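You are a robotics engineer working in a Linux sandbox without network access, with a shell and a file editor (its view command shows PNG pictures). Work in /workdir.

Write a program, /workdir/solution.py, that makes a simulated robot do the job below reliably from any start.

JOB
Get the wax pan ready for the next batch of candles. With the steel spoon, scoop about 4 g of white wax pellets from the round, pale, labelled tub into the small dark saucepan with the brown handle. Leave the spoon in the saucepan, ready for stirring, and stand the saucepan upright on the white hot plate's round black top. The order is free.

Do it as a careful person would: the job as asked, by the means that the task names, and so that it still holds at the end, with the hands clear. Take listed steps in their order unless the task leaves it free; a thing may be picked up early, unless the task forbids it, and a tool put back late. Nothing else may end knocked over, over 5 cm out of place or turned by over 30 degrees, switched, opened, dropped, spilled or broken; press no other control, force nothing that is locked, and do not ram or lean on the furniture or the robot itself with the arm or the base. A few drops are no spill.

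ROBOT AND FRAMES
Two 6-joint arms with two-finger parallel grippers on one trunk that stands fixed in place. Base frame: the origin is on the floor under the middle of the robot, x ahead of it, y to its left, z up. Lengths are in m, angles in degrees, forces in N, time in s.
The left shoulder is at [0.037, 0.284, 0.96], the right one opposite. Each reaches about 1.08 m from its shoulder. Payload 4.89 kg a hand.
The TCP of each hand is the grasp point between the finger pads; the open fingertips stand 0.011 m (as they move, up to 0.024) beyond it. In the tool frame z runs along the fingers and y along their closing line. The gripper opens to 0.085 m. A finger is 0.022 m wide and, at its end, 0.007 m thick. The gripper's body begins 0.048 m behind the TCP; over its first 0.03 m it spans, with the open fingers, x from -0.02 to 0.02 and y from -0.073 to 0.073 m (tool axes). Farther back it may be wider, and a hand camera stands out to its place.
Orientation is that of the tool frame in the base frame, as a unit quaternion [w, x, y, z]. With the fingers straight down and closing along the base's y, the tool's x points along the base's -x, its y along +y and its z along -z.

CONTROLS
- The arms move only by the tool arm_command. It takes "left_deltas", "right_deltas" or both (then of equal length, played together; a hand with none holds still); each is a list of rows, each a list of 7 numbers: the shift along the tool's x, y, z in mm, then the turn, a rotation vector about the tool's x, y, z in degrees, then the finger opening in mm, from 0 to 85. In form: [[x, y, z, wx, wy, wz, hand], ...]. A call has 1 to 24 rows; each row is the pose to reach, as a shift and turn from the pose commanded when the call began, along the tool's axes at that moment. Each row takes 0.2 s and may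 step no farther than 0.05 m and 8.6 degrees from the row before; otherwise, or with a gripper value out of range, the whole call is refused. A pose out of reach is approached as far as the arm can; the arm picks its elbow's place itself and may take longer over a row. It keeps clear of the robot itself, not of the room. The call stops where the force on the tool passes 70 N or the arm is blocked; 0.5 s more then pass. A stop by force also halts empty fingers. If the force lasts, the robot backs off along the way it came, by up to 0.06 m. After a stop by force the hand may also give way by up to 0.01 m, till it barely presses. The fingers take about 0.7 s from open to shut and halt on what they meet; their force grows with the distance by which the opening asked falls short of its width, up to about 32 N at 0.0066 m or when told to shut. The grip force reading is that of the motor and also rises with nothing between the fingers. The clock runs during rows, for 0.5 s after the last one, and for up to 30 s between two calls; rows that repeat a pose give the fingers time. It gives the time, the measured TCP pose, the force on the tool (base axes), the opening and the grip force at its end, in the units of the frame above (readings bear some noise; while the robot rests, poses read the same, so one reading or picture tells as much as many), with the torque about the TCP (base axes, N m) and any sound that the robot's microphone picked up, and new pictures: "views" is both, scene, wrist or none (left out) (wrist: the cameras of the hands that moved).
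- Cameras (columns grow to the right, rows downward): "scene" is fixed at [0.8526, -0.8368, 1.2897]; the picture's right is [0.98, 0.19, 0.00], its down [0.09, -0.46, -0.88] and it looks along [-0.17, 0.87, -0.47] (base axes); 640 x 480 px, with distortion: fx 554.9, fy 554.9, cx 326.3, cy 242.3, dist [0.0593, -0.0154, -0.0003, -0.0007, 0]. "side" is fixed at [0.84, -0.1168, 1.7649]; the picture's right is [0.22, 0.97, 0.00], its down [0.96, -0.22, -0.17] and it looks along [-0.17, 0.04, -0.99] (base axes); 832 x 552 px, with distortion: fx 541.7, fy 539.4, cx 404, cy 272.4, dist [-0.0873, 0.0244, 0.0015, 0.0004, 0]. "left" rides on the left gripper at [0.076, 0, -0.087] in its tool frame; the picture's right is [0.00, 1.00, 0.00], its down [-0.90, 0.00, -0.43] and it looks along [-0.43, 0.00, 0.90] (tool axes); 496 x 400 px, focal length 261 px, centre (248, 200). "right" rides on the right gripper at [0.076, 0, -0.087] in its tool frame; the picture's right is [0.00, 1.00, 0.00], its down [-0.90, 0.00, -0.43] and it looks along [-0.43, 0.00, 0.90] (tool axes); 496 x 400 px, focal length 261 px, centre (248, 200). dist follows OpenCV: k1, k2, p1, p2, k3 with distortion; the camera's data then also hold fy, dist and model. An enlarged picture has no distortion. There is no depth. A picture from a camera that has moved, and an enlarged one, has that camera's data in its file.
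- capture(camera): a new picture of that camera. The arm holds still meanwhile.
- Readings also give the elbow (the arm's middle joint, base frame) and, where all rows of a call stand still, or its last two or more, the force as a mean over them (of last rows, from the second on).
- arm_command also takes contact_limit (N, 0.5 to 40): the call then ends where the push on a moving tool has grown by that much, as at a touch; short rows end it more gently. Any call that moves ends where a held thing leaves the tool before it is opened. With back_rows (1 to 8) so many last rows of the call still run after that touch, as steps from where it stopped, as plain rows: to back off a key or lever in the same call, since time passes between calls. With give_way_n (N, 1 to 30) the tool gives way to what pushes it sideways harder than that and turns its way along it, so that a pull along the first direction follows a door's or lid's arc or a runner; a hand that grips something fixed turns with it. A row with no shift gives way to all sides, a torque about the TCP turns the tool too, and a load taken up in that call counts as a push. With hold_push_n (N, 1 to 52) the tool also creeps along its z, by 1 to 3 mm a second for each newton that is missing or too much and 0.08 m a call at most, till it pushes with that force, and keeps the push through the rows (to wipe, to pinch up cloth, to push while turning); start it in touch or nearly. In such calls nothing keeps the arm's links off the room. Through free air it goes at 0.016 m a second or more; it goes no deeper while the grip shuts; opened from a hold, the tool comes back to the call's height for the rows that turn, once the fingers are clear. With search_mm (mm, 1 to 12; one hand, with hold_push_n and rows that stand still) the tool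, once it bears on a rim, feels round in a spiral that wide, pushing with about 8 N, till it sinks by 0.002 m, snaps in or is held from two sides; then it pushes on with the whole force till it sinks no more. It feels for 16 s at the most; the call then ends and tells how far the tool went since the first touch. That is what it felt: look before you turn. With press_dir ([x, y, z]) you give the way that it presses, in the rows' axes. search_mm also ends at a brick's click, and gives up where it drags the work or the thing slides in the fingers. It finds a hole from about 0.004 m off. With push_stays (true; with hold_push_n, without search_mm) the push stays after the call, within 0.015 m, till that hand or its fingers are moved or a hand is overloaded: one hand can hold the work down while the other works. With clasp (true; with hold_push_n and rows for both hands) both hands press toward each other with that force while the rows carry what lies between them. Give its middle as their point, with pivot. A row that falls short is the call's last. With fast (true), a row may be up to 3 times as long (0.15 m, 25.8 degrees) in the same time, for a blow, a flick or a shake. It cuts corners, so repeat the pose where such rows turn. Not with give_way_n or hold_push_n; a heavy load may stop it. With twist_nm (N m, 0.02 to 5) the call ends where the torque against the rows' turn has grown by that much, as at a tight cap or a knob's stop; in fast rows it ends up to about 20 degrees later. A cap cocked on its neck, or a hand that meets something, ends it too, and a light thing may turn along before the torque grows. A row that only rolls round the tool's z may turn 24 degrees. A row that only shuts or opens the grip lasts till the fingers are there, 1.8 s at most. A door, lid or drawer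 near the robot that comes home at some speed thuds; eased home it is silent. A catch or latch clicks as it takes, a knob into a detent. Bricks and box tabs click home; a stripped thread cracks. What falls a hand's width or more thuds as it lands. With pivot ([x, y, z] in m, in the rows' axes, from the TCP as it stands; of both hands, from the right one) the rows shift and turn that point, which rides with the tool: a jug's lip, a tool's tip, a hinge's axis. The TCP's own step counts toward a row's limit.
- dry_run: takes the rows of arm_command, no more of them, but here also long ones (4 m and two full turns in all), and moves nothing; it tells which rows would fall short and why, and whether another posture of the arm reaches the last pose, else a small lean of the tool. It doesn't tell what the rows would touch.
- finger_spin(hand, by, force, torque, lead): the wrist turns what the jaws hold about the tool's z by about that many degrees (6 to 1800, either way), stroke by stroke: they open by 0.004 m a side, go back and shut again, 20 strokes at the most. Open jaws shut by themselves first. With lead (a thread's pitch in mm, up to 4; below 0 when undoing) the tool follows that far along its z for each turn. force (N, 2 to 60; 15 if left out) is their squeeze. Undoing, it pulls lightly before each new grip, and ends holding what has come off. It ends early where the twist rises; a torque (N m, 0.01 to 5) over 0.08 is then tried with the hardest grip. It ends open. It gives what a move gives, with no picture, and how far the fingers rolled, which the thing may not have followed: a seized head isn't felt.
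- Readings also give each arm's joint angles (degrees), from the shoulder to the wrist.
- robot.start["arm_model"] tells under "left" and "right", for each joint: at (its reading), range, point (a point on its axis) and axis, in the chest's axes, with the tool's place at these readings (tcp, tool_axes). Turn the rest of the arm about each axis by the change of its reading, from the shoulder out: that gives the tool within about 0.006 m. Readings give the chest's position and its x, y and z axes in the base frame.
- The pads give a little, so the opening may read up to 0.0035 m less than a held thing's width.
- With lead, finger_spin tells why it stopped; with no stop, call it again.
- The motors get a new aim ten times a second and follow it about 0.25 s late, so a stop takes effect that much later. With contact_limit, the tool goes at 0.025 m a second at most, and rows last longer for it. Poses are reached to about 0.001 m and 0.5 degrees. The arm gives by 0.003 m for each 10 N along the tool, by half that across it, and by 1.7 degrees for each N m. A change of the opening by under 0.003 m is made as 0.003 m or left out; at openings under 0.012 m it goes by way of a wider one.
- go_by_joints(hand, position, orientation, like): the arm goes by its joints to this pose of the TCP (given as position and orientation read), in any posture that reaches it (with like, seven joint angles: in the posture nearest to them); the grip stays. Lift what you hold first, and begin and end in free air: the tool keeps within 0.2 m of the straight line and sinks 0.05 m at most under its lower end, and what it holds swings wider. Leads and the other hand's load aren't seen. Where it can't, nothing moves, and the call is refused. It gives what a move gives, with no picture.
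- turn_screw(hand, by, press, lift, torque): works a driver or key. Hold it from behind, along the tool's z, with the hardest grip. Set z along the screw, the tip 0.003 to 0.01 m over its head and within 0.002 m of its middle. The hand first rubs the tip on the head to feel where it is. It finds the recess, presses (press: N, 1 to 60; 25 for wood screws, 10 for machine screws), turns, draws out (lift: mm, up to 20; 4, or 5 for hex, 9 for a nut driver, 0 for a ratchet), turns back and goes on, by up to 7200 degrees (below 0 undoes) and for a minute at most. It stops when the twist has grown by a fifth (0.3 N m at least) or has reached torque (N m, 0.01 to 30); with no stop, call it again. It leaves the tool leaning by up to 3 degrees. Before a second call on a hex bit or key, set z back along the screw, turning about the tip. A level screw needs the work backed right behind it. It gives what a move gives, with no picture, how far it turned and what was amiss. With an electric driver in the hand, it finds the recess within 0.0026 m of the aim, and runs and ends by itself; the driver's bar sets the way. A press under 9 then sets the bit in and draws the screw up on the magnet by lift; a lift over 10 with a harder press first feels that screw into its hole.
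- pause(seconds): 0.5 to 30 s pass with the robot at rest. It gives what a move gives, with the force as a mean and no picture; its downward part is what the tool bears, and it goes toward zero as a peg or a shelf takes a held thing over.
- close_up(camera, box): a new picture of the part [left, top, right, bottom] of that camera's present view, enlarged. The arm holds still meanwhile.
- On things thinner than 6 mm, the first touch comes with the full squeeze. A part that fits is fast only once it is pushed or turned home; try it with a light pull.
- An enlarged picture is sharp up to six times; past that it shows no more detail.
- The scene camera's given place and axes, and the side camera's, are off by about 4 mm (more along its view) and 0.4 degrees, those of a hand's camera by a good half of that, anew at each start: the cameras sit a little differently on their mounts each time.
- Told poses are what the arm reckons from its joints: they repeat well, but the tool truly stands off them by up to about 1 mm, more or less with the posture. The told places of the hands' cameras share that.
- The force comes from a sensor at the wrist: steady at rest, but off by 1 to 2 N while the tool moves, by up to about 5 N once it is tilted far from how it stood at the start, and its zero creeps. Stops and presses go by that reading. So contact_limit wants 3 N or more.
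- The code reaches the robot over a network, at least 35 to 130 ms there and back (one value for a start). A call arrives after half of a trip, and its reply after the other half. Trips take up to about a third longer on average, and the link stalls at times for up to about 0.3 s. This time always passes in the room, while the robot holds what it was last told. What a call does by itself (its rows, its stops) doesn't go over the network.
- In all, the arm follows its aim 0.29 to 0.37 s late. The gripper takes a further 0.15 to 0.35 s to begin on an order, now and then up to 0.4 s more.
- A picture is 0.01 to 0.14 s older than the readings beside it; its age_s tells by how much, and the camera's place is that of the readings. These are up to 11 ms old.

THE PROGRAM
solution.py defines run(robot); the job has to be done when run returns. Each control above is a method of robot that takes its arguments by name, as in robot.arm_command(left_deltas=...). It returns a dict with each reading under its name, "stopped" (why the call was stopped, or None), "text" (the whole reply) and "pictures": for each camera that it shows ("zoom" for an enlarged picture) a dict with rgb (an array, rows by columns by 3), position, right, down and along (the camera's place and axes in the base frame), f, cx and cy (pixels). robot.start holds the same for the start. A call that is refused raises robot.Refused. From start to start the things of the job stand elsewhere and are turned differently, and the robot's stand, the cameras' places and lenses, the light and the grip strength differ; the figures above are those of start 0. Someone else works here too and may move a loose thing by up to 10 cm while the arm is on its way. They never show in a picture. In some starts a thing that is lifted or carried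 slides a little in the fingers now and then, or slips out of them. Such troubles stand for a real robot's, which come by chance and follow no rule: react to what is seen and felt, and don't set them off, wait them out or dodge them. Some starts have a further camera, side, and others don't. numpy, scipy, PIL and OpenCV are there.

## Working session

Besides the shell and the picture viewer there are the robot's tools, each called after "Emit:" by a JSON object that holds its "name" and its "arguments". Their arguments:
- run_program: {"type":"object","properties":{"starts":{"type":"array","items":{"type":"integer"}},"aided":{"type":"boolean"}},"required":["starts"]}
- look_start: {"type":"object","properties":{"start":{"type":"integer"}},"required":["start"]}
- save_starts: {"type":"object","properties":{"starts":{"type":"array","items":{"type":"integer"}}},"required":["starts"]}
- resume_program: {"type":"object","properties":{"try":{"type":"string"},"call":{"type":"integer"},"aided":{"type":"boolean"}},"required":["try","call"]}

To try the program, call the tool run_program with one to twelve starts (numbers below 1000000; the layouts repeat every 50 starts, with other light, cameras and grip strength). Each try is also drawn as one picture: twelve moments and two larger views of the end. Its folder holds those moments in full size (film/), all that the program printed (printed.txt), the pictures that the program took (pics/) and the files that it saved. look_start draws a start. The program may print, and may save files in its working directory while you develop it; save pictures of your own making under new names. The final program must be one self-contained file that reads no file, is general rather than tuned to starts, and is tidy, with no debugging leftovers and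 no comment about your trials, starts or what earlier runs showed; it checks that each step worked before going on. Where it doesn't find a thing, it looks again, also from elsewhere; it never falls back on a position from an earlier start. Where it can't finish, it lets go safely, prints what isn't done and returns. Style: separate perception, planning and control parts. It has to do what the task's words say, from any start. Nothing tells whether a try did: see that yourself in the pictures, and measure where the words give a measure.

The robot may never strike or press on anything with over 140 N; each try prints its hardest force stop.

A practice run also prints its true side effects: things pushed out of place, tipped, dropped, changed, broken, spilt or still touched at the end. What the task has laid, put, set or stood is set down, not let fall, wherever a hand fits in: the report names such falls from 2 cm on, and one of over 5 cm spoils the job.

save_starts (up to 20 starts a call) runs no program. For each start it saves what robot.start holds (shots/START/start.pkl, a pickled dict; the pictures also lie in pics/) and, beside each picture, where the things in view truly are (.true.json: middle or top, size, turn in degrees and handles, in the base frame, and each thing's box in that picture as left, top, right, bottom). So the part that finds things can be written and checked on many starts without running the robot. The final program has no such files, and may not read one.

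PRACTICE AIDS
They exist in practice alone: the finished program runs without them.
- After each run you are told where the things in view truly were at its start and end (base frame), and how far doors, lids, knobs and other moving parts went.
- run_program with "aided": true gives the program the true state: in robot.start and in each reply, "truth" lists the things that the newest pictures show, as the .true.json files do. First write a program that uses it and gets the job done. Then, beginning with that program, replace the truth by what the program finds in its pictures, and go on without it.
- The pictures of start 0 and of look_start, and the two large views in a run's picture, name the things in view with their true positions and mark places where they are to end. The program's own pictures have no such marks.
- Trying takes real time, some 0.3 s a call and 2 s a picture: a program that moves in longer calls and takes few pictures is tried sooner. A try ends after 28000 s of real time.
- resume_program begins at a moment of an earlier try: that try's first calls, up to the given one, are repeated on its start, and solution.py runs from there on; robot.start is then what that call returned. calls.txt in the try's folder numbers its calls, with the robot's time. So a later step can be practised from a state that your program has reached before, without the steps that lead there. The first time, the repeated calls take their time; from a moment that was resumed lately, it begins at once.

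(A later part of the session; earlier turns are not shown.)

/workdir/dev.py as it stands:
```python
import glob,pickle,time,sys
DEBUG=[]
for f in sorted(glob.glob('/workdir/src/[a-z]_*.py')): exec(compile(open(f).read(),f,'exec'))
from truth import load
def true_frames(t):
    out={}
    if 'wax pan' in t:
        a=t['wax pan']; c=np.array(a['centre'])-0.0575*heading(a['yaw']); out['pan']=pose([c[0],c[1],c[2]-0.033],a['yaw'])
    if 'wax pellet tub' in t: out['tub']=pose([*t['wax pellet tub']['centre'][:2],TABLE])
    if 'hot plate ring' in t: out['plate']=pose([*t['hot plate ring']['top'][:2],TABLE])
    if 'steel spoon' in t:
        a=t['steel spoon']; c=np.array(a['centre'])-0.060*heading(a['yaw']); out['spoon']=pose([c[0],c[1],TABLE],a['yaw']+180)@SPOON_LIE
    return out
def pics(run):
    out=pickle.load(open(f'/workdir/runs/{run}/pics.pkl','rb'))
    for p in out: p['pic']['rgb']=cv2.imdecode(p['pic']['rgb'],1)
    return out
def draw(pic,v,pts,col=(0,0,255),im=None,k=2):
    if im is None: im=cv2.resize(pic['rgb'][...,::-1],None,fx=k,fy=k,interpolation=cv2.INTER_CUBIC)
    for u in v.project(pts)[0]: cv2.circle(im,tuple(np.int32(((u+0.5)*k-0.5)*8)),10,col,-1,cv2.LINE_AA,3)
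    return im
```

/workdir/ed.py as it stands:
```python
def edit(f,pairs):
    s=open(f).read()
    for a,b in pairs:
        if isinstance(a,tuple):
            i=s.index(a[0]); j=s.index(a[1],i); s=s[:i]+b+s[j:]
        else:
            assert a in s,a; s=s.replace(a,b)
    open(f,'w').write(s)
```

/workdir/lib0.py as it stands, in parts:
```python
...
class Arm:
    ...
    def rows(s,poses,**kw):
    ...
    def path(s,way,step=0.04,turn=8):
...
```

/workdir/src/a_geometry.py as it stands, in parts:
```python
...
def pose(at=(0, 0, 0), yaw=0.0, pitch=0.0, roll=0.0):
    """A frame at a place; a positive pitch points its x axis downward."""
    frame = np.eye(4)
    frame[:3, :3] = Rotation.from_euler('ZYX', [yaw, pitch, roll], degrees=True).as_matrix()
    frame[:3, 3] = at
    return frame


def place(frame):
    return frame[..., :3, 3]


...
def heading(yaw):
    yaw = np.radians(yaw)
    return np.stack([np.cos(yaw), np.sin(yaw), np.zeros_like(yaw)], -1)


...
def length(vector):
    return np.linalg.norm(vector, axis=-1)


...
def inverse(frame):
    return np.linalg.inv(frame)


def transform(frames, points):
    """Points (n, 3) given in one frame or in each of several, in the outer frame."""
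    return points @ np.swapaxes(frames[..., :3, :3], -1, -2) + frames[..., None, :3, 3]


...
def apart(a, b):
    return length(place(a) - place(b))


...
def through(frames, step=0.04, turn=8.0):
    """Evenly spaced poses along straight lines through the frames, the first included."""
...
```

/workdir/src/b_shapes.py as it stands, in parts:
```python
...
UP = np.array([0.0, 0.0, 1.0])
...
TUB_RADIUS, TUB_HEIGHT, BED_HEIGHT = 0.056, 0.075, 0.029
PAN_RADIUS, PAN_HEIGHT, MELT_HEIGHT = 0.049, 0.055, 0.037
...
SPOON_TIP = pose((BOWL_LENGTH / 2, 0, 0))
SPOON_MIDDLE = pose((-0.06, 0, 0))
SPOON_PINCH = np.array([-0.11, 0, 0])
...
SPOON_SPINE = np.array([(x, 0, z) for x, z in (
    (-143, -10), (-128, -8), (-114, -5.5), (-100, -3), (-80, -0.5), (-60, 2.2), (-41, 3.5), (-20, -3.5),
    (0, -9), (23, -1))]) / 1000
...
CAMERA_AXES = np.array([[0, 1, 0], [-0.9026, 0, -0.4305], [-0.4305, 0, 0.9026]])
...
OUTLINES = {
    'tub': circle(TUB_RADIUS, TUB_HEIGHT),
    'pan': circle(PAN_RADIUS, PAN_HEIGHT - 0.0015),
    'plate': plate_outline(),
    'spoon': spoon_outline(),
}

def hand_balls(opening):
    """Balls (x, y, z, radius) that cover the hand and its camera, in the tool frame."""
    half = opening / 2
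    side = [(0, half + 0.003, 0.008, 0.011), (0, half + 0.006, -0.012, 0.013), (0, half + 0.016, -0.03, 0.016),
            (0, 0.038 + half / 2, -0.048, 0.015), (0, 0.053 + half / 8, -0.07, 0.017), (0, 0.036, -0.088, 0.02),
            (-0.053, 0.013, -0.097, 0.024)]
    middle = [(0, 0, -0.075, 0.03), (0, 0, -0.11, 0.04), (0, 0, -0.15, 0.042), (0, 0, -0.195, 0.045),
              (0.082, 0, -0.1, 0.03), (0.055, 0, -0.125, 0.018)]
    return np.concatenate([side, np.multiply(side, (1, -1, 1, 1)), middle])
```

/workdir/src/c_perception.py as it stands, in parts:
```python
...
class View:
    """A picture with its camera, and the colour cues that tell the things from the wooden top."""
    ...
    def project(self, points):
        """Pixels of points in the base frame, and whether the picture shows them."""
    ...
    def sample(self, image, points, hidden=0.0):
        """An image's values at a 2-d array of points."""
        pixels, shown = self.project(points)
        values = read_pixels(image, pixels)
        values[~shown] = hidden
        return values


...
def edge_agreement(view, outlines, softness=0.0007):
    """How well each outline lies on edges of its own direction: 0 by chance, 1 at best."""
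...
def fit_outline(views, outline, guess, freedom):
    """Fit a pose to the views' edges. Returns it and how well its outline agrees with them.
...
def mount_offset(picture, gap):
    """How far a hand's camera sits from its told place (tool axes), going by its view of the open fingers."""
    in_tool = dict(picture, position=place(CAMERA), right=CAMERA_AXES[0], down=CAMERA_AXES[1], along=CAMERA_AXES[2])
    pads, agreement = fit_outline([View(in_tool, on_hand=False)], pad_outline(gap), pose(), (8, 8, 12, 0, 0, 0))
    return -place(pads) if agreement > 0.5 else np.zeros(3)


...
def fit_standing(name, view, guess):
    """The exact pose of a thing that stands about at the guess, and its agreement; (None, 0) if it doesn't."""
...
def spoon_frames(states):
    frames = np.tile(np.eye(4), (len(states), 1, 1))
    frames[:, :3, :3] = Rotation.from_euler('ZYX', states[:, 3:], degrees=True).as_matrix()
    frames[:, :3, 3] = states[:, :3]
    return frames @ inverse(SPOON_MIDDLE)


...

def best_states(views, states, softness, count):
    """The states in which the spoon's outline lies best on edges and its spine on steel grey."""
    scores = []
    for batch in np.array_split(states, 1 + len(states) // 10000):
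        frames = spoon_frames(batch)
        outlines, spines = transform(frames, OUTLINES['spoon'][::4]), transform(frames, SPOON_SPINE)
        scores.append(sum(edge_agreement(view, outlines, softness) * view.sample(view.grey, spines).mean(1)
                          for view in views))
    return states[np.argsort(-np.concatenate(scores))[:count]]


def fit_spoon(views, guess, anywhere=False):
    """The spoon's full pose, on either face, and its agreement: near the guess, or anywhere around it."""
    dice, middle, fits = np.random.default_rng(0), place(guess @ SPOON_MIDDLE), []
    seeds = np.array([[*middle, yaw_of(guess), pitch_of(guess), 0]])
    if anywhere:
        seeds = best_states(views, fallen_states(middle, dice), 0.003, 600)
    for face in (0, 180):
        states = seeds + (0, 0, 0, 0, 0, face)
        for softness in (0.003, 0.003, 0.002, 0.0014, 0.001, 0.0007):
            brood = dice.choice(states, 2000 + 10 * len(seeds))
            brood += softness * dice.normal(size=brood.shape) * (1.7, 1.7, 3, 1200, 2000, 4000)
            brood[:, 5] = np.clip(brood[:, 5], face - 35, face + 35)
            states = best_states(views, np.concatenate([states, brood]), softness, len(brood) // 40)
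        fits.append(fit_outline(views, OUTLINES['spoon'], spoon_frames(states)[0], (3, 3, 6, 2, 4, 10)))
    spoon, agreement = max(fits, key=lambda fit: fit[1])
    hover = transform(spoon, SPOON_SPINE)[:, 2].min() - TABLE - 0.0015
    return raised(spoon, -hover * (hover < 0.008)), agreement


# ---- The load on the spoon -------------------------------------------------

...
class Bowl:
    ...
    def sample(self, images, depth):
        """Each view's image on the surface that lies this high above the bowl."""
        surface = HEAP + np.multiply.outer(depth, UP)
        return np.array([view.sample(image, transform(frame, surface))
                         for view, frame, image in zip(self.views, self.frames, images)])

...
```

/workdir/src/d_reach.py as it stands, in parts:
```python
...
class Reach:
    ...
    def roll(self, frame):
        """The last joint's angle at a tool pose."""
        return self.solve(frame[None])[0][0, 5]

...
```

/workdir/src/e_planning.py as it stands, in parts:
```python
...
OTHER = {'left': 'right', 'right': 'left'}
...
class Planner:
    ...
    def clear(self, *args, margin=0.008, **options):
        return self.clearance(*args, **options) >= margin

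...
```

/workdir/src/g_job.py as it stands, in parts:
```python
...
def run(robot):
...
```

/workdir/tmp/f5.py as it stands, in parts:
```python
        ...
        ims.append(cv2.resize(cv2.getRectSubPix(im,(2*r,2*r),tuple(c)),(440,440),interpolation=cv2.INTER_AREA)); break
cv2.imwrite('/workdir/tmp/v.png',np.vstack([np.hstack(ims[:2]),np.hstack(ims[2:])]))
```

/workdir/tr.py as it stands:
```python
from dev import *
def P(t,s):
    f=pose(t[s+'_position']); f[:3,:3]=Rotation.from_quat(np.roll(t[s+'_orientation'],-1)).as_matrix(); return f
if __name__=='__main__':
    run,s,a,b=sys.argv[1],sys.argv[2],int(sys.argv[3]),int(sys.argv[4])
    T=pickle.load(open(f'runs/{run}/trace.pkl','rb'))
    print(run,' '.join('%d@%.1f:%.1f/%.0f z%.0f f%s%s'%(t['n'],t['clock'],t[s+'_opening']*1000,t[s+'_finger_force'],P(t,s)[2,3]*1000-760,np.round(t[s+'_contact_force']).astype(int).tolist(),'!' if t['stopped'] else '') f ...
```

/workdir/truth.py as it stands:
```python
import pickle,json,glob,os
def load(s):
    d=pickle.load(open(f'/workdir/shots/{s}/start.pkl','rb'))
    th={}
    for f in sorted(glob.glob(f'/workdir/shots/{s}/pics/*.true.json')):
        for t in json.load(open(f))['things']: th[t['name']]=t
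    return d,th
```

View /workdir/runs/030_start15/film.png

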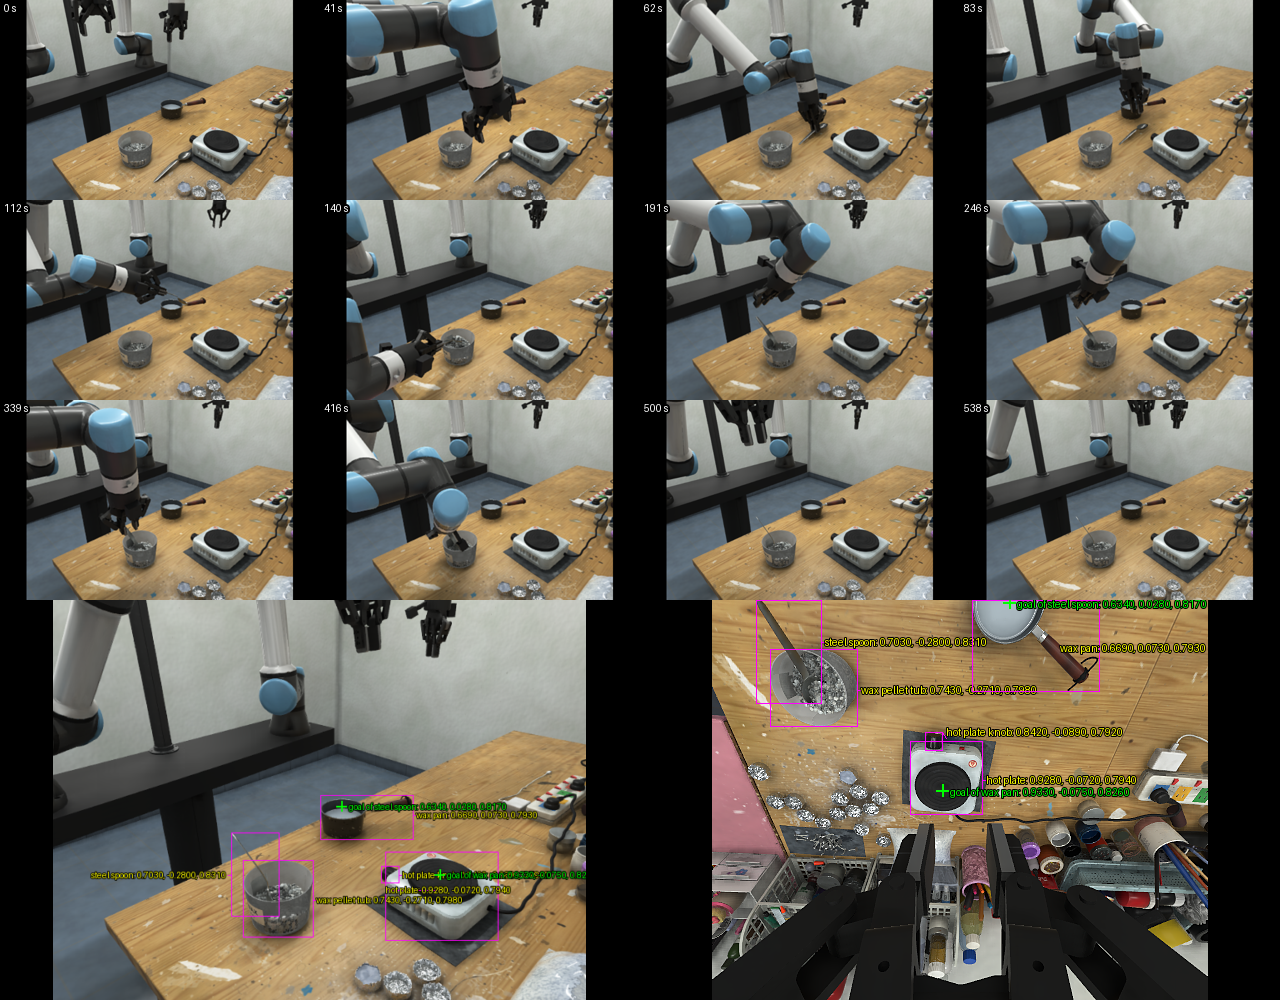

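```bash
cd /workdir && cat >> dev.py <<'E'
def trace(run): return {t['n']:t for t in pickle.load(open(f'/workdir/runs/{run}/trace.pkl','rb'))}
def tpose(t,s):
    f=pose(t[s+'_position']); f[:3,:3]=Rotation.from_quat(np.roll(t[s+'_orientation'],-1)).as_matrix(); return f
def cal_pics(run):
    P=pics(run); M={s:CAMERA_AXES@mount_offset([p['pic'] for p in P if p['cam']==s][0],0.0852) for s in OTHER}
    for p in P:
        if p['cam'] in M: q=p['pic']; q['position']=np.array(q['position'])+M[p['cam']]@np.array([q['right'],q['down'],q['along']])
    return P
def fr(f): return None if f is None else ' '.join('%.1f'%x for x in (*(place(f)*1000),*Rotation.from_matrix(f[:3,:3]).as_euler('ZYX',degrees=True)))
def unfr(s): v=list(map(float,s.split())); return pose(np.array(v[:3])/1000,*v[3:])
E
cat > tmp/f7.py <<'E'
import sys; sys.path.insert(0,'/workdir')
from dev import *
P=cal_pics('030_start15'); ims=[]
for p in P:
    if p['call'] in (131,133,135,82,83,84,17,18,19,28):
        v=View(p['pic']); im=None
        if p['call']>30:
          for s,c in (('740.7 -270.7 788.8 -0.9 42.8 -1.6',(0,255,0)),('751.0 -269.3 808.2 0.4 26.6 179.0',(0,0,255))):
            im=draw(p['pic'],v,transform(unfr(s),OUTLINES['spoon'][::3]),c,im)
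        else: im=cv2.resize(p['pic']['rgb'][...,::-1],None,fx=2,fy=2)
        im=im[0:400,246:746] if p['call']>100 else cv2.resize(im,(500,400),interpolation=cv2.INTER_AREA)
        cv2.putText(im,str(p['call']),(5,20),0,0.6,(0,255,0),2); ims.append(im)
print(len(ims)); cv2.imwrite('tmp/v.png',np.vstack([np.hstack(ims[:3]),np.hstack(ims[3:6])]))
E
python tmp/f7.py; python tr.py 030_start15 right 16 27; sed -n 1,14p runs/030_start15/log.txt | cut -c1-130
```

```text
6
030_start15 17@51.0:25.6/0 z118 f[0, 0, 1] 19@52.8:25.6/0 z42 f[0, -1, 0] 20@54.8:25.6/0 z28 f[0, -1, 1]! 21@55.7:25.6/0 z29 f[0, -1, 0] 22@57.2:13.2/24 z29 f[0, -1, 0] 23@60.9:13.2/24 z39 f[0, -1, -1] 24@62.5:13.2/23 z30 f[0, -1, 0] 25@64.0:25.6/0 z30 f[0, -1, 0] 26@65.5:25.6/0 z109 f[1, -1, -1] 27@68.1:25.6/0 z180 f[0, 0, 1]
[0 t=0 r=1] survey
  find tub 735.1 -279.2 760.0 0.0 0.0 0.0 best agree 0.88 true 735.0 -280.0 760.0 0.0 0.0 0.0
  find pan 633.5 27.7 760.0 53.2 0.0 0.0 best agree 0.94 true 634.4 27.1 760.0 53.0 0.0 0.0
  find plate 933.1 -80.6 760.0 28.5 0.0 0.0 best agree 0.97 true 935.0 -81.0 760.0 0.0 0.0 0.0
  find spoon 856.9 -169.9 771.5 86.4 0.0 0.0 best agree 0.71 true 857.2 -171.1 771.5 86.0 0.0 0.0
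[10 t=15 r=131] locate_spoon
  SPOON 856.3 -170.2 771.7 86.2 -0.2 -14.8 agree 0.77 (False,) ([0.0, 1.0, -0.0], 14)
[16 t=46 r=175] park_spoon
[16 t=46 r=175] pinch_edges
  track spoon agree 0.75 [0.6, -0.3, 0.0] true [-0.2, 0.6, 0.2]
  feel True [0.1, 0.0, 6.3]
  gap 0.0132
  feel False [0.2, -1.0, 0.4]
[26 t=65 r=223] locate_spoon
```

View /workdir/tmp/v.png

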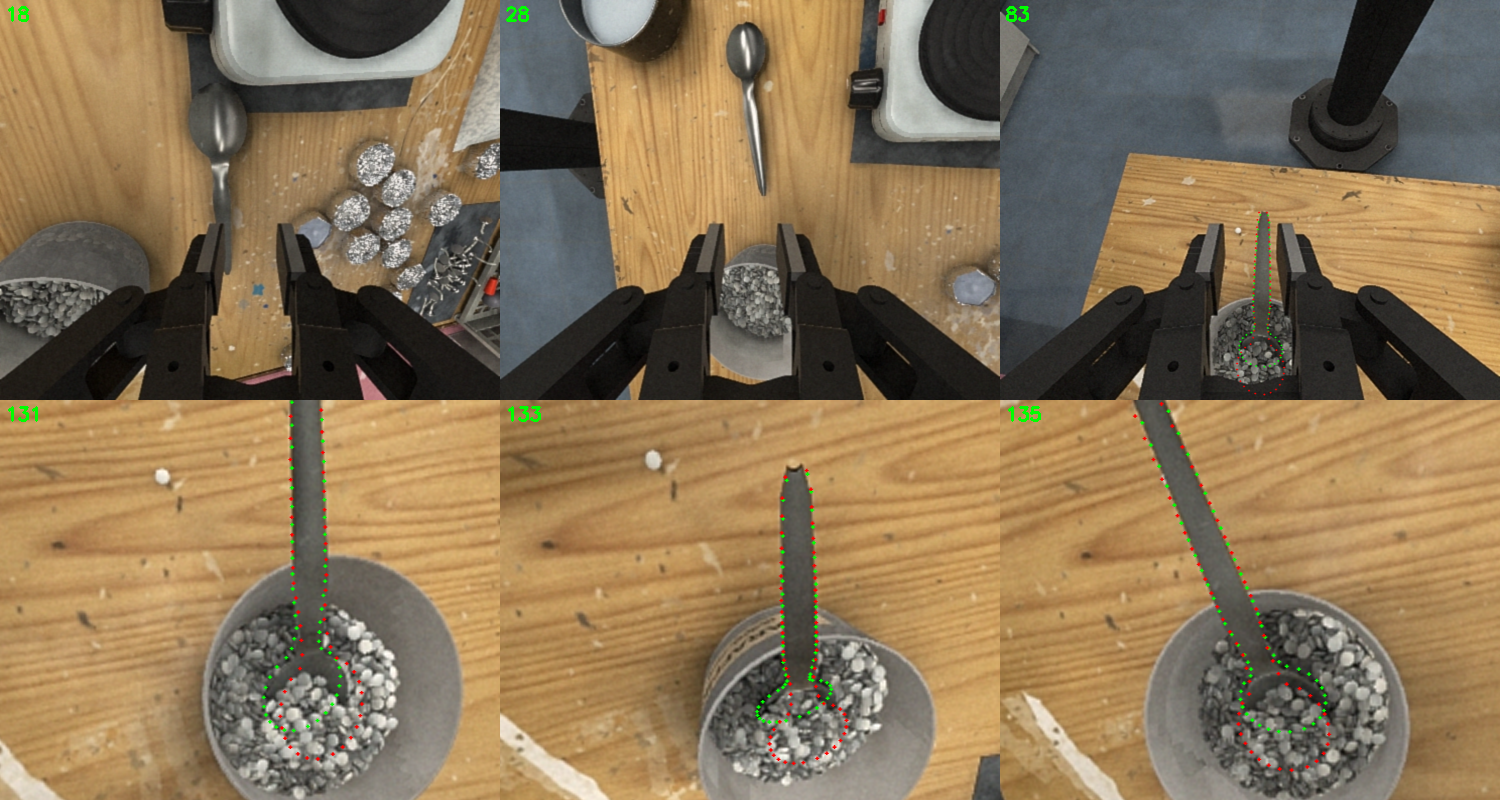

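```bash
cd /workdir && cat > tmp/f8.py <<'E'
import sys; sys.path.insert(0,'/workdir')
from dev import *
T=trace('030_start15'); s=unfr('856.9 -170.5 771.7 86.2 0 -14'); hold=inverse(s)@tpose(T[22],'right'); e=tpose(T[23],'right')@inverse(hold)
print(fr(e), 'least distance spoon outline - knob middle (mm):',1000*length(transform(through([s,e],0.003),OUTLINES['spoon'])[...,:2]-(0.845,-0.103)).min())
E
python tmp/f8.py; python - <<'E'
import json,glob
for t in json.load(open(glob.glob('/workdir/shots/15/pics/*scene*.true.json')[0]))['things']:
    if 'hot plate' in t['name']: print(t)
for t in json.load(open(glob.glob('/workdir/shots/13/pics/*scene*.true.json')[0]))['things']:
    if 'hot plate' in t['name']: print({k:t[k] for k in t if k in('name','centre','top','size','yaw')})
E
```

```text
739.6 -29.9 781.6 90.1 -0.1 -14.1 least distance spoon outline - knob middle (mm): 11.741338381594586
{'name': 'hot plate ring', 'top': [0.935, -0.081, 0.826], 'size': [0.11, 0.11], 'yaw': -94.0}
{'name': 'hot plate ring', 'top': [0.912, -0.066, 0.826], 'size': [0.11, 0.11], 'yaw': -96.0}
{'name': 'hot plate knob', 'centre': [0.822, -0.086, 0.792]}
{'name': 'hot plate', 'centre': [0.907, -0.064, 0.794], 'size': [0.141, 0.149, 0.064], 'yaw': -93.0}
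```

```bash
cd /workdir && cat > tmp/e.py <<'E'
import sys; sys.path.insert(0,'/workdir')
from ed import edit
edit('src/b_shapes.py',[("def hand_balls(",'''SPOON_HANDLE = OUTLINES['spoon'][OUTLINES['spoon'][:, 0] < -0.05]
RIMS = {'tub': (TUB_RADIUS, TUB_HEIGHT), 'pan': (PAN_RADIUS, PAN_HEIGHT)}


def hand_balls('''),("}\n\n\nSPOON_HANDLE","}\nSPOON_HANDLE")])
edit('src/c_perception.py',[
("def best_states(",'''def leaning_states(vessel, radius, height, count=20000):
    """Random states with the bowl down in a vessel and the handle on its rim."""
    ranges = (0, -35, 20, -0.015), (360, 35, 50, 0.035)
    side, skew, pitch, inward = np.random.default_rng(0).uniform(*ranges, (count, 4)).T
    along = Rotation.from_euler('ZY', np.c_[side + skew, pitch], degrees=True).apply((1, 0, 0))
    middle = height * UP - radius * heading(side) + inward[:, None] * along
    tip = middle + apart(SPOON_MIDDLE, SPOON_TIP) * along
    rests = (length(tip[:, :2]) < radius) & (tip[:, 2] > 0) & (tip[:, 2] < height - 0.04)
    return np.c_[place(vessel) + middle, side + skew, pitch, 0 * pitch][rests]


def best_states('''),
("# ---- The load on the spoon",'''def leaning_spoon(views, name, vessel):
    """The pose of the spoon if it leans in this tub or pan, whose contents may hide its bowl; else None."""
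    guesses = spoon_frames(best_states(views, leaning_states(vessel, *RIMS[name]), 0.002, 4))
    fits = [fit_outline(views, SPOON_HANDLE, guess, (2, 2, 1, 2, 1, 10)) for guess in guesses]
    spoon, agreement = max(fits, key=lambda fit: fit[1])
    return spoon if agreement > 0.6 else None


# ---- The load on the spoon''')])
E
python tmp/e.py; cat > tmp/f9.py <<'E'
import sys; sys.path.insert(0,'/workdir')
import dev
from dev import *
from multiprocessing import Pool
A=[]; old=dev.fit_outline
def fo(*a):
    r=old(*a); A.append(r); return r
dev.fit_outline=fo
def one(run):
    P=[p for p in cal_pics(run) if p['cam'] in OTHER and p['call']]; rows=[]
    for p in P:
        T=true_frames(p['truth']); v=View(p['pic']); c=np.array(p['truth']['steel spoon']['centre'])
        for name in RIMS:
            if v.project(transform(T[name],OUTLINES[name]))[1].mean()<0.9: continue
            inside=length((c-place(T[name]))[:2])<0.06 and c[2]-T[name][2,3]<0.08
            if not inside and (length((c-place(T[name]))[:2])<0.08 or p['call']%2): continue
            A.clear(); t=time.time(); leaning_spoon([v],name,T[name]); f,a=max(A,key=lambda r:r[1])
            rows.append((name,inside,a,length(place(f@SPOON_MIDDLE)-c)*1000,time.time()-t,run[9:]+':%d'%p['call']+p['cam'][0]))
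    return rows
R=sum(Pool(2).map(one,[d.split('/')[-1] for d in glob.glob('/workdir/runs/030_start*')]),[])
for name in RIMS:
    pos=[r for r in R if r[0]==name and r[1]]; neg=[r for r in R if r[0]==name and not r[1]]
    print(name,len(pos),np.percentile([r[2] for r in pos],[0,5,25,50]).round(2),len(neg),np.percentile([r[2] for r in neg],[50,90,100]).round(2),np.mean([r[4] for r in pos]))
    print(' bad',[(r[5],round(float(r[2]),2),int(r[3])) for r in pos if r[2]<0.6 or r[3]>12][:40]); print(' fp',[(r[5],round(float(r[2]),2)) for r in neg if r[2]>0.55][:20])
E
time OMP_NUM_THREADS=1 python tmp/f9.py
```

```text
tub 16 [0.17 0.52 0.7  0.74] 22 [0.26 0.72 0.87] 0.338455006480217
 bad [('15:170l', 0.64, 23), ('15:179r', 0.63, 12), ('15:189r', 0.17, 22)]
 fp [('6:84l', 0.7), ('58:114l', 0.87), ('58:116l', 0.81), ('14:120l', 0.69), ('2:102l', 0.72), ('2:104l', 0.68), ('57:114l', 0.71), ('57:116l', 0.7), ('59:110l', 0.62)]
pan 64 [0.27 0.36 0.63 0.75] 25 [0.58 0.87 0.92] 0.26339301094412804
 bad [('16:103l', 0.64, 15), ('16:105l', 0.38, 18), ('16:108l', 0.36, 16), ('16:114r', 0.79, 27), ('6:93r', 0.63, 20), ('58:116l', 0.68, 18), ('13:87l', 0.79, 12), ('13:89l', 0.55, 4), ('14:118l', 0.27, 11), ('14:120l', 0.49, 13), ('14:131r', 0.66, 22), ('53:89l', 0.56, 17), ('53:91l', 0.31, 20), ('53:93l', 0.55, 5), ('2:102l', 0.45, 15), ('57:125r', 0.58, 5), ('59:115l', 0.84, 12), ('12:97l', 0.85, 12), ('12:101l', 0.87, 12), ('12:103l', 0.4, 19), ('12:106l', 0.28, 19), ('12:112r', 0.77, 25)]
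 fp [('16:76r', 0.72), ('6:50r', 0.82), ('15:62r', 0.92), ('15:196l', 0.68), ('54:62r', 0.77), ('58:70r', 0.89), ('13:62r', 0.87), ('14:78r', 0.78), ('53:64r', 0.8), ('2:8r', 0.66), ('2:70r', 0.86), ('57:70r', 0.58), ('12:74r', 0.8)]
real	0m24.036s
user	0m41.341s
sys	0m1.546s
```

```bash
cd /workdir && cat > tmp/e.py <<'E'
import sys; sys.path.insert(0,'/workdir')
from ed import edit
edit('src/c_perception.py',[
(("def best_states(","def fit_spoon("),'''def spoon_scores(views, frames, outline, softness):
    """How well this part of the spoon's outline lies on edges, and its spine on steel grey, in each pose."""
    outlines, spines = transform(frames, outline), transform(frames, SPOON_SPINE[SPOON_SPINE[:, 0] < outline[:, 0].max()])
    return np.mean([edge_agreement(view, outlines, softness) * view.sample(view.grey, spines).mean(1)
                    for view in views], 0)


def best_states(views, states, softness, count, outline=OUTLINES['spoon']):
    batches = np.array_split(states, 1 + len(states) // 10000)
    scores = [spoon_scores(views, spoon_frames(batch), outline[::4], softness) for batch in batches]
    return states[np.argsort(-np.concatenate(scores))[:count]]


'''),
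(("    guesses = spoon_frames(best_states(views, leaning","# ---- The load on"),'''    guesses = spoon_frames(best_states(views, leaning_states(vessel, *RIMS[name]), 0.0015, 6, SPOON_HANDLE))
    fits = np.array([fit_outline(views, SPOON_HANDLE, guess, (2, 2, 1, 2, 1, 10))[0] for guess in guesses])
    scores = spoon_scores(views, fits, SPOON_HANDLE, 0.0007)
    return fits[scores.argmax()] if scores.max() > 0.45 else None


''')])
edit('tmp/f9.py',[(("A=[]; old","def one"),'''A=[]; old=dev.spoon_scores
def fo(*a):
    r=old(*a); A[:]=list(zip(a[1],r)); return r
dev.spoon_scores=fo
''')])
E
python tmp/e.py; time OMP_NUM_THREADS=1 python tmp/f9.py
```

```text
tub 16 [0.07 0.11 0.48 0.58] 22 [0.19 0.75 0.86] 0.39614932239055634
 bad [('15:91r', 0.57, 1), ('15:95r', 0.54, 17), ('15:113r', 0.52, 1), ('15:131r', 0.61, 12), ('15:149r', 0.55, 4), ('15:170l', 0.64, 23), ('15:179r', 0.12, 15), ('15:189r', 0.07, 20), ('15:198l', 0.35, 16), ('15:203r', 0.28, 17)]
 fp [('6:84l', 0.74), ('58:114l', 0.78), ('58:116l', 0.86), ('14:120l', 0.75), ('2:102l', 0.72), ('2:104l', 0.7), ('57:114l', 0.71), ('57:116l', 0.68), ('59:110l', 0.67)]
pan 64 [0.36 0.52 0.71 0.75] 25 [0.25 0.86 0.9 ] 0.35133417323231697
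 bad [('16:114r', 0.53, 29), ('13:100r', 0.58, 6), ('53:91l', 0.48, 6), ('53:102r', 0.38, 92), ('57:125r', 0.59, 2), ('59:127r', 0.77, 34), ('12:103l', 0.52, 6), ('12:106l', 0.36, 11), ('12:112r', 0.58, 7)]
 fp [('16:76r', 0.72), ('6:50r', 0.82), ('15:62r', 0.74), ('58:70r', 0.88), ('13:62r', 0.72), ('14:78r', 0.88), ('53:64r', 0.6), ('2:70r', 0.9), ('57:70r', 0.55), ('12:74r', 0.71)]
real	0m29.013s
user	0m52.597s
sys	0m0.557s
```

```bash
cd /workdir && sed -i 's/scores.max() > 0.45/scores.max() > 0.4/' src/c_perception.py && cat > tmp/f10.py <<'E'
import sys; sys.path.insert(0,'/workdir')
import dev
from dev import *
A=[]; old=dev.spoon_scores
def fo(*a):
    r=old(*a); A[:]=list(r); return r
dev.spoon_scores=fo
P={p['call']:p for p in cal_pics('030_start15') if p['cam'] in OTHER}
for c in (81,99,117,135,153,167):
    vs=[View(P[k]['pic']) for k in (c-4,c-2,c)]; T=true_frames(P[c]['truth'])
    f=leaning_spoon(vs,'tub',T['tub']); print(c,fr(f),round(max(A),2), f is not None and (place(f@pose(SPOON_PINCH))*1000).round(1))
print((place(unfr('740.7 -270.7 788.8 -0.9 42.8 -1.6')@pose(SPOON_PINCH))*1000).round(1))
for n in (2,6,12,13,14,16,53,57,58):
    P=[p for p in cal_pics('030_start%d'%n) if p['cam'] in OTHER][-2:]; o=[]
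    for p in P:
        T=true_frames(p['truth']); v=View(p['pic']); leaning_spoon([v],'pan',T['pan']); o+=[p['cam'],round(float(max(A)),2),round(float(fit_standing('pan',v,T['pan'])[1]),2)]
    print(n,*o,((place(T['pan'])-place(T['plate']))*1000).round())
E
python tmp/f10.py
```

```text
81 746.9 -269.9 792.2 0.6 39.6 4.1 0.76 [ 662.1 -270.7  862.3]
99 745.0 -270.2 789.7 0.1 41.4 3.3 0.61 [ 662.5 -270.2  862.5]
117 745.3 -270.2 789.3 -0.2 41.2 2.7 0.61 [ 662.5 -269.9  861.8]
135 745.0 -270.0 789.5 -0.0 41.2 2.7 0.61 [ 662.2 -269.9  862. ]
153 745.3 -270.0 789.6 -0.2 41.1 2.8 0.62 [ 662.4 -269.7  861.9]
167 None 0.08 False
[ 660.  -269.4  863.5]
2 left 0.72 0.82 right 0.61 0.82 [-0. -7. 65.]
6 left 0.71 0.79 right 0.72 0.84 [-0. -7. 65.]
12 left 0.38 0.68 right 0.58 0.83 [ 2. -6. 65.]
13 left 0.44 0.8 right 0.58 0.82 [-4. -7. 65.]
14 left 0.78 0.76 right 0.64 0.84 [-1. -4. 66.]
16 left 0.71 0.79 right 0.53 0.81 [ 2. -7. 65.]
53 left 0.68 0.8 right 0.38 0.85 [-4. -5. 65.]
57 left 0.81 0.69 right 0.59 0.84 [-1. -5. 65.]
58 left 0.78 0.83 right 0.72 0.85 [-0. -8. 65.]
```

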